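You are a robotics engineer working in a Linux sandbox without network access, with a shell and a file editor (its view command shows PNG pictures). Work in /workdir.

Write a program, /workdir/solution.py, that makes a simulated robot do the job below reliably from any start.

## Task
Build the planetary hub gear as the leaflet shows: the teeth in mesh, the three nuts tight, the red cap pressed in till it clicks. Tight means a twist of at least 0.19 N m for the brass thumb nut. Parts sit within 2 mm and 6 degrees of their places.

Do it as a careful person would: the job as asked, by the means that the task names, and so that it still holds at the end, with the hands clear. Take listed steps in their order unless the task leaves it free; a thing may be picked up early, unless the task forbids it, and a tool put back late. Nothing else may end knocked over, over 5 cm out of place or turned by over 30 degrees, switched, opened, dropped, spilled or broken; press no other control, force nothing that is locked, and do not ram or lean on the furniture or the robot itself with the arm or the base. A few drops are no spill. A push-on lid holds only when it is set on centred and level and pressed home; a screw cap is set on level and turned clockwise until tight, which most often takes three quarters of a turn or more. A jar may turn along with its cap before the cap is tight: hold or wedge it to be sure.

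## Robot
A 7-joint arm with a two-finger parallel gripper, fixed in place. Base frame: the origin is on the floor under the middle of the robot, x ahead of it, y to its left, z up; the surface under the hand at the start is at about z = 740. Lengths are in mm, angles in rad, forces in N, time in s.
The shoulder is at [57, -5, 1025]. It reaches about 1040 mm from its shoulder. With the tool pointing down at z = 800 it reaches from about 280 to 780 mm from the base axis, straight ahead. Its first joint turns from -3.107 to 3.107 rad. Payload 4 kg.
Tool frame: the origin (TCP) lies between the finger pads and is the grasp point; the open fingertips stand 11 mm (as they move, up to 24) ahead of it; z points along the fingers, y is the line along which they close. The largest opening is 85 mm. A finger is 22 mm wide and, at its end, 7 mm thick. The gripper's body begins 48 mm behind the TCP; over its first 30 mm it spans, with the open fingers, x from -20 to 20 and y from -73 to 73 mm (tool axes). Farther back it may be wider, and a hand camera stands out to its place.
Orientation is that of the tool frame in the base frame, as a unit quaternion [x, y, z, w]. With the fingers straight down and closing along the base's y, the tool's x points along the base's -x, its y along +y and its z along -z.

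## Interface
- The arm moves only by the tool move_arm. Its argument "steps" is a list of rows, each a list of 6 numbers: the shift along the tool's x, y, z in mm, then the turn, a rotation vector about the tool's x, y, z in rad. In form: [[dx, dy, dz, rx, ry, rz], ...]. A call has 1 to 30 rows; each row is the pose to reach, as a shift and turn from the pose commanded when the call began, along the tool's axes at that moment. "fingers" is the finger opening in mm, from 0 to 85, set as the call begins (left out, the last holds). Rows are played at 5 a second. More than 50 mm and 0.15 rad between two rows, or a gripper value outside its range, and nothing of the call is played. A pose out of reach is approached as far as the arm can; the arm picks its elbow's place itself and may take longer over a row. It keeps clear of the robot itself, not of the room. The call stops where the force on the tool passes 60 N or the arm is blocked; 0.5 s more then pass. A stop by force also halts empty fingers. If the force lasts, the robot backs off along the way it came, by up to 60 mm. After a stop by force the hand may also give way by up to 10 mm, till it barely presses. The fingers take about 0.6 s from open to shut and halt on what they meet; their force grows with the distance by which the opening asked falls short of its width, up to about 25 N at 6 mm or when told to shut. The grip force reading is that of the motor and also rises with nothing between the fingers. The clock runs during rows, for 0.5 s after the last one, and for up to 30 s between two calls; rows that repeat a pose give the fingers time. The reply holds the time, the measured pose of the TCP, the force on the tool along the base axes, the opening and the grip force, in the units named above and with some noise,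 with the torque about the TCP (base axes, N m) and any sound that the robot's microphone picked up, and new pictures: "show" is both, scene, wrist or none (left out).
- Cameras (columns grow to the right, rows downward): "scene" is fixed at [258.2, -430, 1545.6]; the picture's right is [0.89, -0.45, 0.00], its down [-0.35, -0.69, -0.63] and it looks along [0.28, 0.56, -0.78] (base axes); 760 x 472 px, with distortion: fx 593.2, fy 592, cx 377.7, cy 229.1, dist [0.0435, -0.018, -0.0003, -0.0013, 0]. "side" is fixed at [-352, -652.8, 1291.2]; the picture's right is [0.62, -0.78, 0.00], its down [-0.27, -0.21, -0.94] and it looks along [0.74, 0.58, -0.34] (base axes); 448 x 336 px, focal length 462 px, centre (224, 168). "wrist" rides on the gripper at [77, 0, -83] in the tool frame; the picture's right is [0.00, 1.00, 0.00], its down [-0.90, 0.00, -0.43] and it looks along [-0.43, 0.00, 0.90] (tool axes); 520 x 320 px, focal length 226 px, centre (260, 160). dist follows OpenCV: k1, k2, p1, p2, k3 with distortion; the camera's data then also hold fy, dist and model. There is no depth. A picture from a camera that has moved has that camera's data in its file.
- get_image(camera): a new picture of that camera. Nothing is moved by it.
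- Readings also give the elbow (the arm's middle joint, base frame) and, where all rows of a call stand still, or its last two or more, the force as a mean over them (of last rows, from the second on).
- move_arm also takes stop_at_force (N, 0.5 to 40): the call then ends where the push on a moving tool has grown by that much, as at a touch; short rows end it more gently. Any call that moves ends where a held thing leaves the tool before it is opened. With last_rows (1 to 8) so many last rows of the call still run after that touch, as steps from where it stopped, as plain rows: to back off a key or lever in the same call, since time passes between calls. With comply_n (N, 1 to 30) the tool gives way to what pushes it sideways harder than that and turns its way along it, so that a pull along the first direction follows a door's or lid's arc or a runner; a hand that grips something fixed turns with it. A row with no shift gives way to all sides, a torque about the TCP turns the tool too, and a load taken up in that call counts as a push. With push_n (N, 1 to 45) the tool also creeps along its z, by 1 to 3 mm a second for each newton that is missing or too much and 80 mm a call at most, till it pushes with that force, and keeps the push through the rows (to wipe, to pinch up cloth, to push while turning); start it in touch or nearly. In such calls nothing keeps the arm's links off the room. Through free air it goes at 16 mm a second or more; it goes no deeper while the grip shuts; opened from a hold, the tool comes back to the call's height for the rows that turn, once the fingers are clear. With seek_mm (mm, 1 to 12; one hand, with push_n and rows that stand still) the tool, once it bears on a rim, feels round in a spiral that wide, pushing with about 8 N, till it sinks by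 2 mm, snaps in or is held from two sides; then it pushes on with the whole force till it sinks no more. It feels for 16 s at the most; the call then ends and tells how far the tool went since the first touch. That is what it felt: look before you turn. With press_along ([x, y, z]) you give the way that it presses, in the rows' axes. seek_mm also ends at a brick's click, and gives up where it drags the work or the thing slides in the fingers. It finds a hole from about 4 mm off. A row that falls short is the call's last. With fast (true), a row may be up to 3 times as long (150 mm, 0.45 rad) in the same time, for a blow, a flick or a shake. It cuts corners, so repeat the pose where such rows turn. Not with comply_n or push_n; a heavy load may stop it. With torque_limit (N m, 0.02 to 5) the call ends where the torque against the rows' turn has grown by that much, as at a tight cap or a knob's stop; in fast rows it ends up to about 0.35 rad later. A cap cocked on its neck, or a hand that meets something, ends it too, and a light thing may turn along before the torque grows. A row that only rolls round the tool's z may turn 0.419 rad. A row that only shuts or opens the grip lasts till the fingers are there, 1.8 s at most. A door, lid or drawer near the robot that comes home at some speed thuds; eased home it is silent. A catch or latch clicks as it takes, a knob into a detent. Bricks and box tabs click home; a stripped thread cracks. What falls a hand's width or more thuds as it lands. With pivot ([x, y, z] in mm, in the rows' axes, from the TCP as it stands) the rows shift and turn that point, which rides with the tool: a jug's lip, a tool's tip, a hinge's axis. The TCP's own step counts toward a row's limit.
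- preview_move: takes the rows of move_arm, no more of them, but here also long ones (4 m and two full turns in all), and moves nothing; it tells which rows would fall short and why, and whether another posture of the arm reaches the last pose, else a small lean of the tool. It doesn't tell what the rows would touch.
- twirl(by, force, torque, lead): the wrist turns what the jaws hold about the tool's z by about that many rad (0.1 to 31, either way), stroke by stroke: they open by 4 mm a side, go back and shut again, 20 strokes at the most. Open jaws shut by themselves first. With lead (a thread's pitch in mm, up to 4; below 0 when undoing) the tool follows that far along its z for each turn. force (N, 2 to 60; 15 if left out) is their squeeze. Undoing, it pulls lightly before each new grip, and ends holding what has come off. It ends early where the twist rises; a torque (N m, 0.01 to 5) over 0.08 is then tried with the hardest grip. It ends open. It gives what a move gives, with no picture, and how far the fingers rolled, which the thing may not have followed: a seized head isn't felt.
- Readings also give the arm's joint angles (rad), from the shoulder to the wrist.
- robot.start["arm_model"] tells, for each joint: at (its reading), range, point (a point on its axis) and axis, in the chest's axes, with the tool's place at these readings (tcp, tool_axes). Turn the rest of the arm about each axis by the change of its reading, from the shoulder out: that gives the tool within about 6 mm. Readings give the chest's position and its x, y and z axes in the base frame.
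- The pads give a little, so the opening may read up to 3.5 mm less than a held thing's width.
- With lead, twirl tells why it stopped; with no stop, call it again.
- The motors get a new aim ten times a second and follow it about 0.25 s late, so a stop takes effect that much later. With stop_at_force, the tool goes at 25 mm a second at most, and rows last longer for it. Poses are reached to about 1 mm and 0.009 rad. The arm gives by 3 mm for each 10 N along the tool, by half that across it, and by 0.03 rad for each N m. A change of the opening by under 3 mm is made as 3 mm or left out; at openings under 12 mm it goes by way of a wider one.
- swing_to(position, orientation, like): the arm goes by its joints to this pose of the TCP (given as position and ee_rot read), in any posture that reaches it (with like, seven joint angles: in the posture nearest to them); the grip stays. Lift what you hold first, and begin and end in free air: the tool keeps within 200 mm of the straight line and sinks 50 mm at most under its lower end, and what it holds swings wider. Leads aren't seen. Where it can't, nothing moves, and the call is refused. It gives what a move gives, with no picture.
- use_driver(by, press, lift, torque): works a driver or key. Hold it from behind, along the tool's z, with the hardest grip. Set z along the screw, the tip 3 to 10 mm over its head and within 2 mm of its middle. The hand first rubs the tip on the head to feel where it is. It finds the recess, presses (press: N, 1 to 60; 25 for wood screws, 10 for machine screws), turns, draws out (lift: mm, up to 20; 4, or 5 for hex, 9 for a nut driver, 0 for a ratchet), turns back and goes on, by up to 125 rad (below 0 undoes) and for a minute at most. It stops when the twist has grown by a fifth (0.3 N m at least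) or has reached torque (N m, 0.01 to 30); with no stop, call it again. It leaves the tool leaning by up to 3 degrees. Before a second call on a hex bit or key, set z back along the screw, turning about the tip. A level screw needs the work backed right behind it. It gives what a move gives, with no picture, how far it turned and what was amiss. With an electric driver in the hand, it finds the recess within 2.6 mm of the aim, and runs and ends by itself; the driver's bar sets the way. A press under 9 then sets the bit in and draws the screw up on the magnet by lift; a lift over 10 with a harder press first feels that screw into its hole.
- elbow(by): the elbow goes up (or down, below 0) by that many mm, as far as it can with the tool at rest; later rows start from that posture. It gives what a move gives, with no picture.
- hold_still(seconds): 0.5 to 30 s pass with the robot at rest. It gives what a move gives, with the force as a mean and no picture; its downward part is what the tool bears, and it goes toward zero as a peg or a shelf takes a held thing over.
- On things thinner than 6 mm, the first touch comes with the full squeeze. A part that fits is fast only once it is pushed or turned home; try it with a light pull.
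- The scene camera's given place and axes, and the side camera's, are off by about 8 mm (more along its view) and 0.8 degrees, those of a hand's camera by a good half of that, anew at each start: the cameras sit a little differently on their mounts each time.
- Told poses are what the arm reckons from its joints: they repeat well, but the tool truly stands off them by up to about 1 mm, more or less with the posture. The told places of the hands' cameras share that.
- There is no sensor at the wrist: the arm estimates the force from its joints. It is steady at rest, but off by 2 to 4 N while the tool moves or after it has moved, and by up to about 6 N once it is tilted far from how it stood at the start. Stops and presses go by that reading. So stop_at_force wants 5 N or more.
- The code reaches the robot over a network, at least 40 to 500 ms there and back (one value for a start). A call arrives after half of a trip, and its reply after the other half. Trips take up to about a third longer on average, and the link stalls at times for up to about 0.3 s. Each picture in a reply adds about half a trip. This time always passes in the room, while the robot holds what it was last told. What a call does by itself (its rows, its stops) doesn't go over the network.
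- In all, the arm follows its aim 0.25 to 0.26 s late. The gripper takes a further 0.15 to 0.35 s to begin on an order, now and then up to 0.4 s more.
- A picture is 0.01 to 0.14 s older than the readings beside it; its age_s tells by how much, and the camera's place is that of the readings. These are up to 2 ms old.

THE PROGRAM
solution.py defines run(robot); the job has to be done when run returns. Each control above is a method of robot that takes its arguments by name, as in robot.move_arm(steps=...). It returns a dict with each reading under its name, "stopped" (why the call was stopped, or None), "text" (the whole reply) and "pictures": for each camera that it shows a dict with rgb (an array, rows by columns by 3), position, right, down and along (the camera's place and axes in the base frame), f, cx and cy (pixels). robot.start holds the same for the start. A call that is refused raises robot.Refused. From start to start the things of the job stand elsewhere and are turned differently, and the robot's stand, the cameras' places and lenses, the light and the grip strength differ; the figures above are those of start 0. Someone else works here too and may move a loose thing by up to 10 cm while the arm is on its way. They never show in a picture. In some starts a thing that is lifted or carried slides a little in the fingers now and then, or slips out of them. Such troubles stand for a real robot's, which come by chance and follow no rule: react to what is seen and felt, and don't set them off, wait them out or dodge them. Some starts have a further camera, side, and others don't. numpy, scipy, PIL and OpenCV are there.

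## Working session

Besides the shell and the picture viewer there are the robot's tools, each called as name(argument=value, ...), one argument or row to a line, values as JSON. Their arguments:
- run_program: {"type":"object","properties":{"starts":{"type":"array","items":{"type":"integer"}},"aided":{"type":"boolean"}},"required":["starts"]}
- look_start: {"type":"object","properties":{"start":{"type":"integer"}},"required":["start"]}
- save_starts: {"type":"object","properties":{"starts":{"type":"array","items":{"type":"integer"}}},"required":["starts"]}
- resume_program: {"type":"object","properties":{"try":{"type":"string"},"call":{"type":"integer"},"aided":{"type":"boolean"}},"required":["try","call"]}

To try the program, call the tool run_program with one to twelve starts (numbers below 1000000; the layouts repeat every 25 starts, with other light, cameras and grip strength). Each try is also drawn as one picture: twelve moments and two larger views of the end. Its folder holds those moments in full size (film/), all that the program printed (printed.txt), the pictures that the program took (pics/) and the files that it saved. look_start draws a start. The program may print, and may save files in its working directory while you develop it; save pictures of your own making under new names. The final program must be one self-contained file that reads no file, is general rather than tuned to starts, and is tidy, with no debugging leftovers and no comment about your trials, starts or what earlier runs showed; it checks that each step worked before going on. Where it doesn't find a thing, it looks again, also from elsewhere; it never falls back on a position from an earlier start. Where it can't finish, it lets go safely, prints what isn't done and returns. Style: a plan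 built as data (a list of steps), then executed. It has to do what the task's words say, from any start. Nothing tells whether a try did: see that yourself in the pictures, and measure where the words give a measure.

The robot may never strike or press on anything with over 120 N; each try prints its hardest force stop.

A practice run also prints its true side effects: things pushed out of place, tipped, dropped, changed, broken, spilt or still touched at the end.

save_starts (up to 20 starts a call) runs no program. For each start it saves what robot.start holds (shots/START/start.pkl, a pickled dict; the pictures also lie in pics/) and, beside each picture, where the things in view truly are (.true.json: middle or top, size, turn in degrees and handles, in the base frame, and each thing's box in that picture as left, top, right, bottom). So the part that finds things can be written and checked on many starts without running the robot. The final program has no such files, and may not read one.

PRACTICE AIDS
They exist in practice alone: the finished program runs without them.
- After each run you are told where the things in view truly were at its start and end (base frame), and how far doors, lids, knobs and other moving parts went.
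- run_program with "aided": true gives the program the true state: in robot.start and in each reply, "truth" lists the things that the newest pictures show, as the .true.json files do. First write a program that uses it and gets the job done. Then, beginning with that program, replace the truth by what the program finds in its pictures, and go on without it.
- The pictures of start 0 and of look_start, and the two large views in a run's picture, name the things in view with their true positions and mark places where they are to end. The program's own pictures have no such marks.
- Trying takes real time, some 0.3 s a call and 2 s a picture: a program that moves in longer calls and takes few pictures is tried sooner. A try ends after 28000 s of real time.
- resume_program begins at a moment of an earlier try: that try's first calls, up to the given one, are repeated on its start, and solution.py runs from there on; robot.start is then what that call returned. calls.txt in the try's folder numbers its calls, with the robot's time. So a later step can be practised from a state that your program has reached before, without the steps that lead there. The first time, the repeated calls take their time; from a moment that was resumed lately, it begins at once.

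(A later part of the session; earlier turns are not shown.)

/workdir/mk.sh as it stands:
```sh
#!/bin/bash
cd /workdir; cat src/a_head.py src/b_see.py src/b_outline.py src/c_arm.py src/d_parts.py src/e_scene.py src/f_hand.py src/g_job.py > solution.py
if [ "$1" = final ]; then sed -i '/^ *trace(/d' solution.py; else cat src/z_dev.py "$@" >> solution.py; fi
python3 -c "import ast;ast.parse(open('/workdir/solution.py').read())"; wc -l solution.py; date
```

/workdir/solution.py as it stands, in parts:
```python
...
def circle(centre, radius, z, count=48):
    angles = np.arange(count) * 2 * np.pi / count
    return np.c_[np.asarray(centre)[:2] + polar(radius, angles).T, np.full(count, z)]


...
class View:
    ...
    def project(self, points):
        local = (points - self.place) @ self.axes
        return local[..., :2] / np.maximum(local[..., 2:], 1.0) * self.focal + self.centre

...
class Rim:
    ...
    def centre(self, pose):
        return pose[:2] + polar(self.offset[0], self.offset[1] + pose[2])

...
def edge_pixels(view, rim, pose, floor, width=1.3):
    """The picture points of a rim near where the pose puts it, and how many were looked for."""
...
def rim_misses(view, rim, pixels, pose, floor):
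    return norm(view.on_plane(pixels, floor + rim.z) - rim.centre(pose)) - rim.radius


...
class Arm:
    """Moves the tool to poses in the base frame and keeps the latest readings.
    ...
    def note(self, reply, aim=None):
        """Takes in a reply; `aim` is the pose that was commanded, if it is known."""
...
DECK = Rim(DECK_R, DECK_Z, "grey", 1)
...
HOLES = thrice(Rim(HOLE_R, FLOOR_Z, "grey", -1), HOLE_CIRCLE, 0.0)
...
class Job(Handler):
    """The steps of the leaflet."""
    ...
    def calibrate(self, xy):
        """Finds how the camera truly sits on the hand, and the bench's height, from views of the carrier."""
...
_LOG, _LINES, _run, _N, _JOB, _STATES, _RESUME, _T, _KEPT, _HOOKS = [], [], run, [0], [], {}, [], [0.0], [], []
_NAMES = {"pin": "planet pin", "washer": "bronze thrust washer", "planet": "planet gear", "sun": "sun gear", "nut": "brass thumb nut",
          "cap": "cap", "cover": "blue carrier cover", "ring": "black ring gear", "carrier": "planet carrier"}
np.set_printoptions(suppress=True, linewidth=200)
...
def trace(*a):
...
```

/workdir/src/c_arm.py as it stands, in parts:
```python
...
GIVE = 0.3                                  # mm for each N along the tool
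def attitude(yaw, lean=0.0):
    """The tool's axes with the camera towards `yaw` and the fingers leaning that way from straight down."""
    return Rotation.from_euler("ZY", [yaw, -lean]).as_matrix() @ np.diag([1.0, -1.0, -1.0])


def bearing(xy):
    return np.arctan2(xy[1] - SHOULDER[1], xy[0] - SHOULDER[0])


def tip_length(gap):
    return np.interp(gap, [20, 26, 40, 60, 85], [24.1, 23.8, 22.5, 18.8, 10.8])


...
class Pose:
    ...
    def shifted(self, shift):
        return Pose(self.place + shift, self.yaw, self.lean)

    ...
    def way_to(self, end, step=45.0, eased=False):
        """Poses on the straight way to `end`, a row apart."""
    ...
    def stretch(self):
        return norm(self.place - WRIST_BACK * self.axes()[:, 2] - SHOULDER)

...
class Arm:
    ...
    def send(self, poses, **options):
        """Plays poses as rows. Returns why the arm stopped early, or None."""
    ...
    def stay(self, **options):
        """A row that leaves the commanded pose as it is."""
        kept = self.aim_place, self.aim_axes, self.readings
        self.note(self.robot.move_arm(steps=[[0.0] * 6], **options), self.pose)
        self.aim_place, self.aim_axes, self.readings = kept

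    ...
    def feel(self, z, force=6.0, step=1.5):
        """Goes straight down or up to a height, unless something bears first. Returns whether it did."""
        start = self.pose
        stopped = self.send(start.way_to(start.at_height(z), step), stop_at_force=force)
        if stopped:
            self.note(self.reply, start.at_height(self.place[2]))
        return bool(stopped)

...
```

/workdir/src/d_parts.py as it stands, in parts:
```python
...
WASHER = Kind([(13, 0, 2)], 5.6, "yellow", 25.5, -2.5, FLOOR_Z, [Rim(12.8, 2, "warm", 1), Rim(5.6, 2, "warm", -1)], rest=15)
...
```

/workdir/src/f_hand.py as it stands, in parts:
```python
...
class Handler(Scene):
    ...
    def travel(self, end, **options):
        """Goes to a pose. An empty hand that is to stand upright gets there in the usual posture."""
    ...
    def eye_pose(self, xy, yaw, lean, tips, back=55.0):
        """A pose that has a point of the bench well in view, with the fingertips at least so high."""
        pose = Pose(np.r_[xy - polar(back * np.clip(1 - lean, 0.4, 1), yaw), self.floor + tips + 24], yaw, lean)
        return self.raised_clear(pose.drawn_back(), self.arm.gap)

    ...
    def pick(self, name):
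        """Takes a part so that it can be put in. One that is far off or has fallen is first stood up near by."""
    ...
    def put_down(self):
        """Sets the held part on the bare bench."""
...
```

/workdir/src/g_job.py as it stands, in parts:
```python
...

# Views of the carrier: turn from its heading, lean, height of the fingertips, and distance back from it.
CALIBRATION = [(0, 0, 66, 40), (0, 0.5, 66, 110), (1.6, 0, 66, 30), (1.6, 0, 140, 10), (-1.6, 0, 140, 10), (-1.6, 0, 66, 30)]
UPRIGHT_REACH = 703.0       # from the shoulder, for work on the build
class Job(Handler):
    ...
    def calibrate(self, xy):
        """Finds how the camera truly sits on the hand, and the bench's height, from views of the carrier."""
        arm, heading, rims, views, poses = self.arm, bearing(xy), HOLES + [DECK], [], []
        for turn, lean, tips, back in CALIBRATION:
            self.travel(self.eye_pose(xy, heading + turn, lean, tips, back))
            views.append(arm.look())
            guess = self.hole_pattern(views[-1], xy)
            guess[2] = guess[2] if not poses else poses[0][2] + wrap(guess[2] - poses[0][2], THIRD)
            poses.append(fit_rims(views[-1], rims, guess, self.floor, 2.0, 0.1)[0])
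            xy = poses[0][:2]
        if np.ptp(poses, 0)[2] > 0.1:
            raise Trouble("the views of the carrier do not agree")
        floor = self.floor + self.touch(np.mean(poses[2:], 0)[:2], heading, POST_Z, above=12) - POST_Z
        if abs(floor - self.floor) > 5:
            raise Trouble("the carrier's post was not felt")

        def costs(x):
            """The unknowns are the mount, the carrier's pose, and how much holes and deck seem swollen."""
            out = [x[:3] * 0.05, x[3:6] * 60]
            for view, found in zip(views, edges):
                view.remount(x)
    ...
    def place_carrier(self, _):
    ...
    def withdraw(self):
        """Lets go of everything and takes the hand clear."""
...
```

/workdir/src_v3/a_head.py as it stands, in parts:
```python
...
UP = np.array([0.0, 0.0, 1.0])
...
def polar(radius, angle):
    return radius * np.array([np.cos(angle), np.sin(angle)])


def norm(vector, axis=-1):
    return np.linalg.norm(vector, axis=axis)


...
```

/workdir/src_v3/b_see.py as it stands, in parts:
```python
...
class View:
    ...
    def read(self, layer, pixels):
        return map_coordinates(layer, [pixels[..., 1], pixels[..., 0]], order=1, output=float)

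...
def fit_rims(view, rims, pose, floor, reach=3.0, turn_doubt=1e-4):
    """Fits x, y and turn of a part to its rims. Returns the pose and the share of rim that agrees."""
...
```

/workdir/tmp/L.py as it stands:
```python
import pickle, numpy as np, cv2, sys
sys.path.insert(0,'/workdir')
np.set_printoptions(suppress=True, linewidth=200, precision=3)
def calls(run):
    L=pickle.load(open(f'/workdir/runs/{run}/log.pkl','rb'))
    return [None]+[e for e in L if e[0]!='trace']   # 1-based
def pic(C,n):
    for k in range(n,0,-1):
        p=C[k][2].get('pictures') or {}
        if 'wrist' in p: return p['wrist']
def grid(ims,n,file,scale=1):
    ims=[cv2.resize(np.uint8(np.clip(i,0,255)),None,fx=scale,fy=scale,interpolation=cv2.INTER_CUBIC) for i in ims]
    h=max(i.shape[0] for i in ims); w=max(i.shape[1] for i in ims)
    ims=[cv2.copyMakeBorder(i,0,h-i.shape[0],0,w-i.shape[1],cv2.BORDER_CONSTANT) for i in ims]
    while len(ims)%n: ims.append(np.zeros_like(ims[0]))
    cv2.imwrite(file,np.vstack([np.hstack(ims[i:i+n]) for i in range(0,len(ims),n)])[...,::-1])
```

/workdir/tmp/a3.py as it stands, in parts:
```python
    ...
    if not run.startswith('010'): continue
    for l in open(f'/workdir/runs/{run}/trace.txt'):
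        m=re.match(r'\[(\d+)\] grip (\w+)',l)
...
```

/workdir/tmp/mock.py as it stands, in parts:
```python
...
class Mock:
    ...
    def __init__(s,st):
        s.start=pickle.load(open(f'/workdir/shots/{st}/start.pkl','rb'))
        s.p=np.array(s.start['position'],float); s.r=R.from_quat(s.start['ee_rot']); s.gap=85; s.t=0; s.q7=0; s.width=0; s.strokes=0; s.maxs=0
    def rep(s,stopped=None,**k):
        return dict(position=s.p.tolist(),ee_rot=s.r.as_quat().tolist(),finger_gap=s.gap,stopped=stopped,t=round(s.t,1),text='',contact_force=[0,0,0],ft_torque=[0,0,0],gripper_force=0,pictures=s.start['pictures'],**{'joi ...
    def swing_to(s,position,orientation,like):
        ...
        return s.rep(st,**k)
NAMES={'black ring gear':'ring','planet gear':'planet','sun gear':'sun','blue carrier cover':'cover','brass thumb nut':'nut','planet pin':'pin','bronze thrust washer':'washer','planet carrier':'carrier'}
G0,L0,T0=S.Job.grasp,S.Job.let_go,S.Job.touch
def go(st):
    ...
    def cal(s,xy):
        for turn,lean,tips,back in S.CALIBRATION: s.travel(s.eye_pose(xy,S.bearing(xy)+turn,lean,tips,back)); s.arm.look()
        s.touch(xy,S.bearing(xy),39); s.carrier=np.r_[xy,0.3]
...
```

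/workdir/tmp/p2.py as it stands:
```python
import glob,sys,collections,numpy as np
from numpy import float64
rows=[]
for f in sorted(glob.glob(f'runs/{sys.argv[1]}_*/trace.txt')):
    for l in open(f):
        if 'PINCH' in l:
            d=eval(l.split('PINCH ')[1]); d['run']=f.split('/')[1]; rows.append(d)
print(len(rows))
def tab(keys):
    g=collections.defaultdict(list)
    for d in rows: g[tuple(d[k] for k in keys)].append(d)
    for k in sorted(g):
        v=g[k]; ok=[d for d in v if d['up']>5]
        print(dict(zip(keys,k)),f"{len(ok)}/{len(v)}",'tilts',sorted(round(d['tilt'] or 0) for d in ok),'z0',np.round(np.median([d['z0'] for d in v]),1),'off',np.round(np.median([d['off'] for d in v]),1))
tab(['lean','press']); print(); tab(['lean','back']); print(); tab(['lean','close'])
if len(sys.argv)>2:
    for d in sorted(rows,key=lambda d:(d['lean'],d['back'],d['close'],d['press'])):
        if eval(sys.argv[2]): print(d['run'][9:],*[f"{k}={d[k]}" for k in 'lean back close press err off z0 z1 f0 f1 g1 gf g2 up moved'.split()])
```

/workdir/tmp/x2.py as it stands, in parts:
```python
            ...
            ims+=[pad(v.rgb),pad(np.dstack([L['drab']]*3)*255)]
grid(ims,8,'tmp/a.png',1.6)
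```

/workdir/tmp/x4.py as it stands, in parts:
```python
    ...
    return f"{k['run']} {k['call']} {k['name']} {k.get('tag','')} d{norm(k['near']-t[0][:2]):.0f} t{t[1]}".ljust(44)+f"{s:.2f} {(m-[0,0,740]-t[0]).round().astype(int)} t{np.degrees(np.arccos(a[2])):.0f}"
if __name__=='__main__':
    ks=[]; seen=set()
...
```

```bash
cd /workdir && python3 tmp/p2.py 018 "d['lean']==0 and d['press']!=12" | grep "lean=" | cut -d' ' -f1,4- | head -42; echo; python3 tmp/p2.py 018 "d['lean']==0.75" | grep "lean=" | cut -d' ' -f1,3- | head -30
```

```text
0 close=0.0 press=3 err=-0.29 off=0.79 z0=0.5 z1=1.0 f0=1.6 f1=3.7 g1=25.2 gf=23.1 g2=24.7 up=15.2 moved=-2.0
0 close=0.0 press=3 err=-0.19 off=0.54 z0=0.5 z1=1.0 f0=1.9 f1=2.6 g1=24.7 gf=23.1 g2=0.0 up=1.2 moved=-0.1
1 close=0.0 press=3 err=-0.56 off=1.21 z0=0.4 z1=2.7 f0=2.6 f1=6.8 g1=0.0 gf=12.2 g2=30.9 up=1.1 moved=0.6
17 close=0.0 press=3 err=-0.42 off=1.27 z0=0.6 z1=2.9 f0=4.1 f1=7.4 g1=0.0 gf=25.6 g2=30.7 up=1.6 moved=0.6
19 close=0.0 press=3 err=0.13 off=1.13 z0=0.3 z1=2.6 f0=1.7 f1=6.5 g1=0.0 gf=24.5 g2=30.8 up=1.0 moved=0.0
8 close=0.0 press=3 err=-0.8 off=0.43 z0=0.4 z1=3.2 f0=1.5 f1=-0.2 g1=0.0 gf=0.0 g2=31.1 up=1.7 moved=0.2
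9 close=0.0 press=3 err=-0.24 off=0.45 z0=0.3 z1=2.6 f0=1.8 f1=5.6 g1=0.0 gf=32.4 g2=30.8 up=1.2 moved=-1.0
0 close=0.0 press=22 err=0.1 off=1.76 z0=0.3 z1=1.0 f0=10.1 f1=11.2 g1=24.7 gf=21.7 g2=0.0 up=1.2 moved=-1.1
12 close=0.0 press=22 err=0.4 off=0.96 z0=0.7 z1=1.0 f0=13.3 f1=15.2 g1=25.2 gf=24.7 g2=0.0 up=1.5 moved=-0.1
15 close=0.0 press=22 err=-0.09 off=1.49 z0=0.7 z1=3.4 f0=16.7 f1=19.7 g1=4.5 gf=4.6 g2=30.7 up=1.5 moved=-0.0
15 close=0.0 press=22 err=0.17 off=0.72 z0=0.4 z1=1.5 f0=16.4 f1=16.9 g1=24.0 gf=33.4 g2=0.0 up=1.5 moved=0.8
17 close=0.0 press=22 err=-0.5 off=3.32 z0=0.6 z1=2.9 f0=13.0 f1=15.5 g1=0.0 gf=26.3 g2=30.7 up=1.6 moved=-1.0
18 close=0.0 press=22 err=-0.7 off=2.85 z0=0.4 z1=2.7 f0=12.7 f1=0.9 g1=0.0 gf=18.6 g2=30.8 up=1.3 moved=1.8
18 close=0.0 press=22 err=-0.05 off=2.11 z0=0.4 z1=1.0 f0=13.3 f1=11.2 g1=0.0 gf=22.2 g2=30.8 up=1.3 moved=-68.5
18 close=0.0 press=22 err=-0.47 off=1.47 z0=0.4 z1=1.0 f0=15.0 f1=14.1 g1=25.2 gf=29.0 g2=0.0 up=1.3 moved=-0.4
18 close=0.0 press=22 err=-0.53 off=3.55 z0=0.5 z1=2.9 f0=12.2 f1=11.5 g1=0.0 gf=19.1 g2=30.8 up=1.3 moved=-1.1
19 close=0.0 press=22 err=0.16 off=2.87 z0=0.2 z1=2.7 f0=12.4 f1=14.1 g1=0.0 gf=24.7 g2=30.8 up=1.0 moved=-0.6
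19 close=0.0 press=22 err=0.03 off=3.23 z0=0.2 z1=2.8 f0=11.9 f1=0.9 g1=0.0 gf=24.8 g2=30.8 up=1.0 moved=2.1
19 close=0.0 press=22 err=-0.35 off=1.72 z0=0.2 z1=0.8 f0=11.5 f1=10.5 g1=24.8 gf=33.4 g2=0.0 up=1.0 moved=-0.5
9 close=0.0 press=22 err=-0.12 off=3.27 z0=0.1 z1=2.6 f0=10.8 f1=10.6 g1=0.0 gf=31.7 g2=30.8 up=1.2 moved=-2.1
0 close=24.0 press=3 err=-0.21 off=0.4 z0=0.5 z1=0.4 f0=1.8 f1=3.8 g1=33.5 gf=0.0 g2=0.0 up=1.2 moved=-0.8
1 close=24.0 press=3 err=-0.02 off=1.15 z0=0.2 z1=2.8 f0=1.7 f1=1.3 g1=23.5 gf=0.1 g2=0.0 up=1.1 moved=0.5
12 close=24.0 press=3 err=0.55 off=0.39 z0=0.4 z1=0.9 f0=1.8 f1=2.8 g1=24.8 gf=1.0 g2=0.0 up=1.5 moved=0.1
17 close=24.0 press=3 err=-0.07 off=1.37 z0=0.5 z1=2.4 f0=4.4 f1=7.3 g1=24.4 gf=0.4 g2=0.0 up=1.6 moved=0.8
18 close=24.0 press=3 err=-0.39 off=0.72 z0=0.6 z1=2.3 f0=0.9 f1=4.0 g1=24.1 gf=0.2 g2=0.0 up=1.3 moved=-0.8
19 close=24.0 press=3 err=-0.09 off=0.36 z0=0.3 z1=1.1 f0=1.3 f1=3.3 g1=25.2 gf=2.9 g2=0.0 up=1.0 moved=-1.0
0 close=24.0 press=22 err=-0.28 off=2.95 z0=0.5 z1=3.0 f0=11.6 f1=12.3 g1=15.6 gf=3.1 g2=31.7 up=1.2 moved=0.5
0 close=24.0 press=22 err=-0.08 off=3.35 z0=0.5 z1=3.1 f0=10.2 f1=7.4 g1=19.2 gf=0.1 g2=30.7 up=1.2 moved=1.5
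12 close=24.0 press=22 err=0.06 off=0.77 z0=0.5 z1=1.1 f0=15.5 f1=16.9 g1=25.2 gf=2.3 g2=0.0 up=1.5 moved=-1.4
12 close=24.0 press=22 err=0.11 off=1.33 z0=0.6 z1=0.9 f0=13.7 f1=15.0 g1=25.7 gf=17.7 g2=0.0 up=1.5 moved=0.4
15 close=24.0 press=22 err=-0.29 off=0.35 z0=0.6 z1=1.1 f0=16.2 f1=16.4 g1=25.6 gf=33.2 g2=0.0 up=1.5 moved=0.1
17 close=24.0 press=22 err=-0.23 off=1.11 z0=0.6 z1=0.8 f0=12.3 f1=12.3 g1=25.2 gf=12.1 g2=0.0 up=1.6 moved=-1.2
18 close=24.0 press=22 err=-0.67 off=0.93 z0=0.7 z1=0.9 f0=13.5 f1=13.3 g1=25.2 gf=12.0 g2=24.9 up=15.3 moved=-1.9
19 close=24.0 press=22 err=-0.33 off=1.44 z0=0.4 z1=1.1 f0=10.4 f1=11.9 g1=24.4 gf=9.5 g2=0.0 up=1.0 moved=-0.0
3 close=24.0 press=22 err=-0.36 off=1.81 z0=0.6 z1=2.6 f0=14.8 f1=15.8 g1=22.8 gf=7.4 g2=0.0 up=1.9 moved=1.2
4 close=24.0 press=22 err=0.24 off=0.76 z0=0.4 z1=0.8 f0=14.4 f1=17.7 g1=25.2 gf=9.8 g2=0.0 up=1.1 moved=0.0
6 close=24.0 press=22 err=-0.93 off=1.22 z0=0.3 z1=0.5 f0=13.8 f1=13.5 g1=25.2 gf=2.3 g2=0.0 up=1.6 moved=-1.0
8 close=24.0 press=22 err=-0.29 off=0.73 z0=0.5 z1=1.1 f0=15.5 f1=17.0 g1=24.8 gf=8.6 g2=0.0 up=1.7 moved=0.0
9 close=24.0 press=22 err=-0.26 off=2.09 z0=0.3 z1=0.7 f0=12.3 f1=12.0 g1=25.5 gf=17.0 g2=0.0 up=1.2 moved=-0.1
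9 close=24.0 press=22 err=-0.19 off=1.34 z0=0.4 z1=1.4 f0=10.0 f1=11.8 g1=24.4 gf=10.3 g2=0.0 up=1.2 moved=-0.6
9 close=24.0 press=22 err=-0.29 off=3.59 z0=0.4 z1=2.0 f0=9.1 f1=3.0 g1=24.9 gf=0.1 g2=0.0 up=1.2 moved=1.3

6 back=0.0 close=0.0 press=3 err=0.37 off=1.49 z0=0.1 z1=2.1 f0=2.2 f1=4.1 g1=0.0 gf=10.0 g2=30.8 up=1.6 moved=1.4
19 back=0.0 close=0.0 press=12 err=0.37 off=1.32 z0=0.1 z1=0.4 f0=4.9 f1=5.5 g1=25.2 gf=34.7 g2=24.8 up=15.0 moved=-0.1
3 back=0.0 close=0.0 press=12 err=-0.67 off=0.97 z0=0.8 z1=1.3 f0=10.0 f1=9.6 g1=25.1 gf=43.2 g2=0.0 up=1.9 moved=3.4
9 back=0.0 close=0.0 press=12 err=-0.44 off=1.65 z0=0.0 z1=1.8 f0=5.6 f1=1.2 g1=0.0 gf=33.0 g2=30.8 up=1.2 moved=0.2
6 back=0.0 close=0.0 press=22 err=-0.39 off=1.22 z0=0.3 z1=0.4 f0=13.2 f1=12.6 g1=25.2 gf=18.9 g2=0.0 up=1.6 moved=-0.7
0 back=0.0 close=24.0 press=3 err=0.06 off=0.25 z0=0.3 z1=0.4 f0=0.2 f1=2.3 g1=25.2 gf=8.2 g2=24.7 up=15.2 moved=0.0
1 back=0.0 close=24.0 press=3 err=0.44 off=0.18 z0=0.2 z1=0.7 f0=3.0 f1=4.5 g1=25.2 gf=1.9 g2=0.0 up=1.1 moved=-1.0
3 back=0.0 close=24.0 press=3 err=-0.15 off=0.31 z0=1.0 z1=1.6 f0=5.1 f1=5.2 g1=25.1 gf=2.8 g2=0.0 up=1.9 moved=-1.0
1 back=0.0 close=24.0 press=12 err=0.21 off=0.66 z0=0.2 z1=0.1 f0=9.3 f1=8.4 g1=25.2 gf=2.9 g2=25.2 up=16.1 moved=0.0
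17 back=0.0 close=24.0 press=12 err=-0.51 off=1.32 z0=0.5 z1=0.7 f0=6.5 f1=6.0 g1=25.2 gf=11.6 g2=0.0 up=1.6 moved=-0.1
18 back=0.0 close=24.0 press=12 err=0.42 off=0.37 z0=0.4 z1=0.6 f0=9.8 f1=10.0 g1=25.2 gf=9.3 g2=24.9 up=15.3 moved=-0.7
6 back=0.0 close=24.0 press=12 err=-0.15 off=0.12 z0=0.1 z1=0.2 f0=8.0 f1=5.9 g1=25.2 gf=2.4 g2=25.2 up=16.6 moved=0.0
1 back=0.0 close=24.0 press=22 err=0.06 off=1.18 z0=0.2 z1=0.3 f0=13.8 f1=12.0 g1=25.2 gf=2.6 g2=25.2 up=15.1 moved=-1.0
17 back=0.0 close=24.0 press=22 err=0.23 off=1.41 z0=0.6 z1=0.8 f0=12.7 f1=11.2 g1=25.2 gf=33.9 g2=0.0 up=1.6 moved=2.0
0 back=1.2 close=0.0 press=3 err=0.33 off=0.7 z0=0.2 z1=2.5 f0=1.9 f1=0.3 g1=0.0 gf=15.5 g2=30.7 up=1.2 moved=1.9
6 back=1.2 close=0.0 press=12 err=-0.18 off=0.49 z0=0.2 z1=0.7 f0=6.4 f1=6.0 g1=23.2 gf=19.9 g2=0.0 up=1.6 moved=3.3
9 back=1.2 close=0.0 press=12 err=0.4 off=2.53 z0=0.2 z1=2.4 f0=5.5 f1=-0.1 g1=0.0 gf=30.4 g2=30.8 up=1.2 moved=6.8
9 back=1.2 close=0.0 press=12 err=-0.23 off=0.88 z0=-0.1 z1=2.4 f0=4.1 f1=-1.3 g1=0.0 gf=30.7 g2=30.8 up=1.2 moved=1.8
0 back=1.2 close=0.0 press=22 err=0.35 off=1.2 z0=0.4 z1=0.8 f0=11.2 f1=10.7 g1=24.4 gf=24.3 g2=0.0 up=1.2 moved=2.0
1 back=1.2 close=0.0 press=22 err=0.27 off=0.77 z0=0.3 z1=0.6 f0=12.9 f1=12.3 g1=24.8 gf=21.7 g2=0.0 up=1.1 moved=-0.0
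6 back=1.2 close=0.0 press=22 err=0.29 off=1.24 z0=0.0 z1=0.5 f0=12.2 f1=11.8 g1=25.2 gf=19.4 g2=25.2 up=16.6 moved=0.4
18 back=1.2 close=24.0 press=3 err=0.3 off=0.01 z0=0.2 z1=0.5 f0=5.6 f1=6.9 g1=25.2 gf=9.5 g2=24.9 up=15.3 moved=0.0
19 back=1.2 close=24.0 press=12 err=0.05 off=0.36 z0=0.2 z1=0.4 f0=5.9 f1=6.6 g1=25.2 gf=7.4 g2=0.0 up=1.0 moved=0.6
3 back=1.2 close=24.0 press=12 err=-0.54 off=0.8 z0=1.0 z1=1.1 f0=11.6 f1=11.1 g1=24.1 gf=0.1 g2=0.0 up=1.9 moved=13.0
1 back=1.2 close=24.0 press=22 err=-0.21 off=0.62 z0=0.1 z1=0.3 f0=14.4 f1=14.9 g1=25.2 gf=21.2 g2=0.0 up=1.1 moved=0.0
3 back=1.2 close=24.0 press=22 err=-0.66 off=2.49 z0=1.0 z1=1.0 f0=15.6 f1=13.8 g1=25.1 gf=11.8 g2=25.1 up=15.9 moved=-0.1
6 back=1.2 close=24.0 press=22 err=-0.34 off=0.55 z0=0.2 z1=0.2 f0=12.6 f1=12.8 g1=25.2 gf=6.7 g2=0.0 up=1.6 moved=5.1
6 back=1.2 close=24.0 press=22 err=0.27 off=0.03 z0=0.0 z1=0.4 f0=11.9 f1=12.1 g1=25.2 gf=2.4 g2=25.2 up=15.6 moved=0.0
6 back=1.2 close=24.0 press=22 err=-0.39 off=1.47 z0=0.0 z1=-0.2 f0=14.1 f1=12.2 g1=32.5 gf=6.3 g2=0.0 up=1.6 moved=-0.6
```

```bash
cd /workdir && cat > tmp/cal4.py <<'E'
from L import *
import solution as S
from solution import *
import sys
def cal(run,show=False,touch=None):
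    C=calls(run); tr=[l for l in open(f'runs/{run}/trace.txt')]
    line=[l for l in tr if 'calib' in l][0]; n=int(line[1:line.index(']')])
    ids=[k for k in range(1,n+1) if 'wrist' in (C[k][2].get('pictures') or {})][-6:]
    vals=line[line.index('calib')+5:].replace('[',' ').replace(']',' ').split()
    xy=np.array(list(map(float,vals[6:8]))); fl=float(vals[11])
    class R: start=C[1][2]
    job=Job(R); it=iter(ids); job.travel=lambda *a,**k:None
    views=[]
    def look():
        r=C[next(it)][2]; job.arm.note(r); job.arm.stay=lambda **k:None
        views.append(Arm.look(job.arm)); return views[-1]
    job.arm.look=look
    job.touch=lambda xy,h,height,**k:fl-740+39
    S._LINES.clear()
    try: job.calibrate(xy+[3,-2])
    except Trouble as t: sys.stdout.write(str(t)+'\n')
    tt=[t for t in C[ids[0]][2]['truth'] if t['name'].endswith('planet carrier')][0]
    return job,views,S._LINES[-1],tt
if __name__=='__main__':
    for run in sys.argv[1:]:
        job,views,line,tt=cal(run)
        sys.stdout.write(f"{run} {line} true {tt['centre'][:2]} {tt.get('yaw')}\n")
        ims=[]
        for v in views:
            im=cv2.resize(v.rgb,None,fx=4,fy=4,interpolation=cv2.INTER_CUBIC).clip(0,255).astype(np.uint8)
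            out=[]
            for rim in HOLES+[DECK]:
                px,_=edge_pixels(v,rim,job.carrier,job.floor); m=rim_misses(v,rim,px,job.carrier,job.floor)
                out.append(f"{len(px)}:{np.median(m) if len(m) else 0:.2f}±{np.std(m) if len(m) else 0:.2f}")
                for p in px: cv2.circle(im,tuple(np.int32(p*4+1.5)),1,(255,0,0),-1)
                for p in v.project(circle(rim.centre(job.carrier),rim.radius,job.floor+rim.z,30)): cv2.circle(im,tuple(np.int32(p*4+1.5)),1,(0,255,0),-1)
            sys.stdout.write('   '+' '.join(out)+'\n')
            c=np.int32(v.project(np.r_[job.carrier[:2],job.floor+15])*4); im=cv2.copyMakeBorder(im,400,400,400,400,cv2.BORDER_CONSTANT)
            ims.append(im[c[1]+400-300:c[1]+400+300,c[0]+400-330:c[0]+400+330])
        grid(ims,3,'tmp/a.png',0.8)
E
./mk.sh; cd tmp; cd ..; python3 tmp/cal4.py 018_start8
```

```text
1808 solution.py
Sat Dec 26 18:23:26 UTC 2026
018_start8 [0] calib [  1.07   -1.917  -4.917  -0.      0.009  -0.031 581.599 242.561   2.082  -0.435   0.347] 739.3 0.145 [4.43 6.41 0.01] true [582.0, 243.0] -92.0
   25:-0.29±0.28 25:-0.65±0.28 25:-0.10±0.31 106:0.36±0.47
   25:-0.39±0.27 23:-0.24±0.26 25:-0.29±0.28 102:0.39±0.23
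   25:-0.29±0.38 25:-0.63±0.24 25:-0.47±0.32 103:0.41±0.26
   25:-0.41±0.21 25:-0.91±0.25 25:-0.76±0.23 120:0.37±0.39
   25:-0.61±0.39 25:-0.47±0.29 25:-0.41±0.28 120:0.33±0.18
   25:-0.47±0.21 25:-0.30±0.27 25:-0.24±0.29 103:0.24±0.21
```

View /workdir/tmp/a.png

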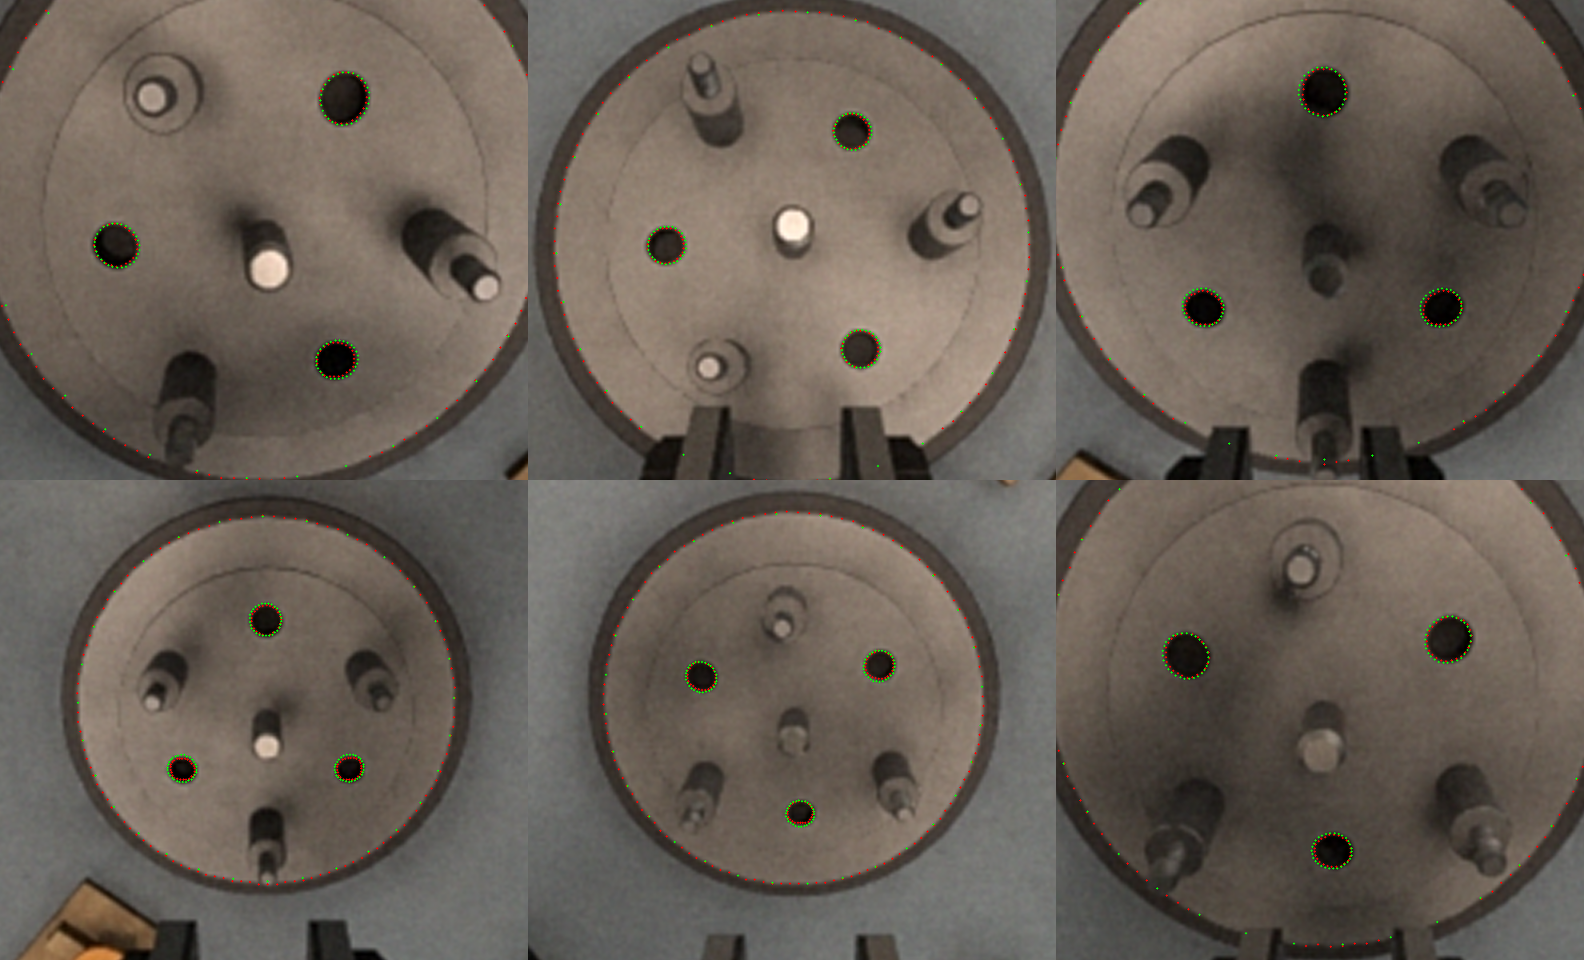

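```bash
cd /workdir && python3 - <<'E'
import re
p='src/g_job.py'; s=open(p).read()
s=s.replace('''# Views of the carrier: turn from its heading, lean, height of the fingertips, and distance back from it.
CALIBRATION = [(0, 0, 66, 40), (0, 0.5, 66, 110), (1.6, 0, 66, 30), (1.6, 0, 140, 10), (-1.6, 0, 140, 10), (-1.6, 0, 66, 30)]''','''# Views of the carrier: turn from its heading, height of the fingertips, and distances aside and back from it.
CALIBRATION = [(0, 66, 0, 40), (0, 100, 60, 30), (0, 100, -60, 30),
               (1.6, 66, 0, 30), (1.6, 140, 0, 10), (-1.6, 140, 0, 10), (-1.6, 66, 0, 30)]''')
s=s.replace('''        for turn, lean, tips, back in CALIBRATION:
            self.travel(self.eye_pose(xy, heading + turn, lean, tips, back))''','''        for turn, tips, aside, back in CALIBRATION:
            self.travel(self.eye_pose(xy + polar(aside, heading + np.pi / 2), heading + turn, 0.0, tips, back))''')
s=s.replace("np.mean(poses[2:], 0)[:2]","np.mean(poses[3:], 0)[:2]")
open(p,'w').write(s)
p='tmp/mock.py'; s=open(p).read()
s=s.replace("for turn,lean,tips,back in S.CALIBRATION: s.travel(s.eye_pose(xy,S.bearing(xy)+turn,lean,tips,back))","for turn,tips,aside,back in S.CALIBRATION: s.travel(s.eye_pose(xy,S.bearing(xy)+turn,0.0,tips,back))")
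open(p,'w').write(s)
p='tmp/cal4.py'; s=open(p).read(); s=s.replace("[-6:]","[-len(CALIBRATION):]"); open(p,'w').write(s)
E
cat > tmp/dev_pinch2.py <<'E'

def _run(robot):
    job = Job(robot); trace("JOB", job, [])
    arm = job.arm
    rng = np.random.default_rng(7 + int(abs(robot.start["position"][0] * 10 + robot.start["position"][1] * 1000)))
    job.place_carrier(0)
    job.pick("washer"); job.put_down()
    home = job.things[-1].xy.copy()
    def where(xy):
        t = [x for x in arm.reply["truth"] if x["name"].endswith("thrust washer")]
        t = min(t, key=lambda x: norm(np.array(x["centre"][:2]) - xy))
        return np.array(t["centre"]), t.get("tilt")
    xy = home
    for trial in range(30):
        try:
            lean = rng.choice([0.3, 0.45, 0.6]); press = rng.choice([6, 16, 30]); close = rng.choice([0, 21.5, 24.0]); opening = rng.choice([28.5, 32])
            back = rng.choice([1.0, 2.0, 3.0]); slow = rng.choice([0, 1])
            ax = None
            for off in (rng.uniform(-0.3, 0.3), 0.7, -0.7, 1.1, -1.1, 1.5):
                yaw = bearing(xy) + off
                ax = attitude(yaw, lean)
                if Pose(np.r_[xy, job.floor + 25], yaw, lean).stretch() > 325: break
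            job.things = [t for t in job.things if norm(t.xy - xy) > 40]
            job.travel(job.eye_pose(xy, yaw, lean, 22), fingers=opening)
            view = arm.look()
            true = where(xy)[0]
            pose, share = fit_rims(view, WASHER.rims, true[:2], job.floor, 4.0)
            xy = pose[:2]
            corner = np.r_[xy - polar(back, yaw), job.floor]
            grip = Pose(corner + 11 * ax[:, 0] - tip_length(opening) * ax[:, 2], yaw, lean)
            arm.go(grip.shifted(6 * UP))
            touched = arm.feel(grip.place[2] - 6, 6.0, 1.0)
            z0 = arm.place[2] - grip.place[2]
            arm.send([arm.pose.shifted(-GIVE * press * UP)])
            f0 = arm.reply["contact_force"][2]
            arm.stay(fingers=close)
            if close == 24: arm.stay(fingers=0)
            z1, g1, gf, f1 = arm.place[2] - grip.place[2], arm.gap, arm.reply["gripper_force"], arm.reply["contact_force"][2]
            off = (arm.place - grip.place)[:2] @ polar(1, yaw)
            arm.send((arm.pose.way_to(grip.shifted(2 * UP), 0.8) if slow else []) + (grip.shifted(2 * UP) if slow else arm.pose).way_to(grip.shifted(15 * UP), 4.0))
            g2 = arm.gap
            if g1 > 20 and g2 > 23: arm.send([arm.pose.shifted(k * UP) for k in (10, 30, 40, 40, 40, 30, 10, 0, 0, 0)])
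            arm.look()
            w, tilt = where(xy)
            trace("PINCH", dict(lean=float(lean), press=int(press), close=float(close), back=float(back), opening=float(opening), slow=int(slow), err=float(((xy - true[:2]) @ polar(1, yaw)).round(2)), off=float(off.round(2)), touched=touched,
                  z0=round(float(z0), 1), z1=round(float(z1), 1), f0=f0, f1=f1, g1=g1, gf=gf, g2=g2, up=round(float(w[2] - job.floor), 1), tilt=tilt,
                  moved=round(float((w[:2] - true[:2]) @ polar(1, yaw)), 1)))
            if w[2] - job.floor > 5:
                shift = np.clip(home - w[:2], -15, 15)
                arm.send(arm.pose.way_to(grip.shifted(np.r_[shift, 2.0]), 5.0)); arm.stay(fingers=36)
                xy = w[:2] + shift
            else:
                xy = w[:2]
        except Trouble as t:
            trace("TROUBLE", t)
    job.withdraw()
E
./mk.sh tmp/dev_pinch2.py
```

```text
1865 solution.py
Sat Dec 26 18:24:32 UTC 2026
```

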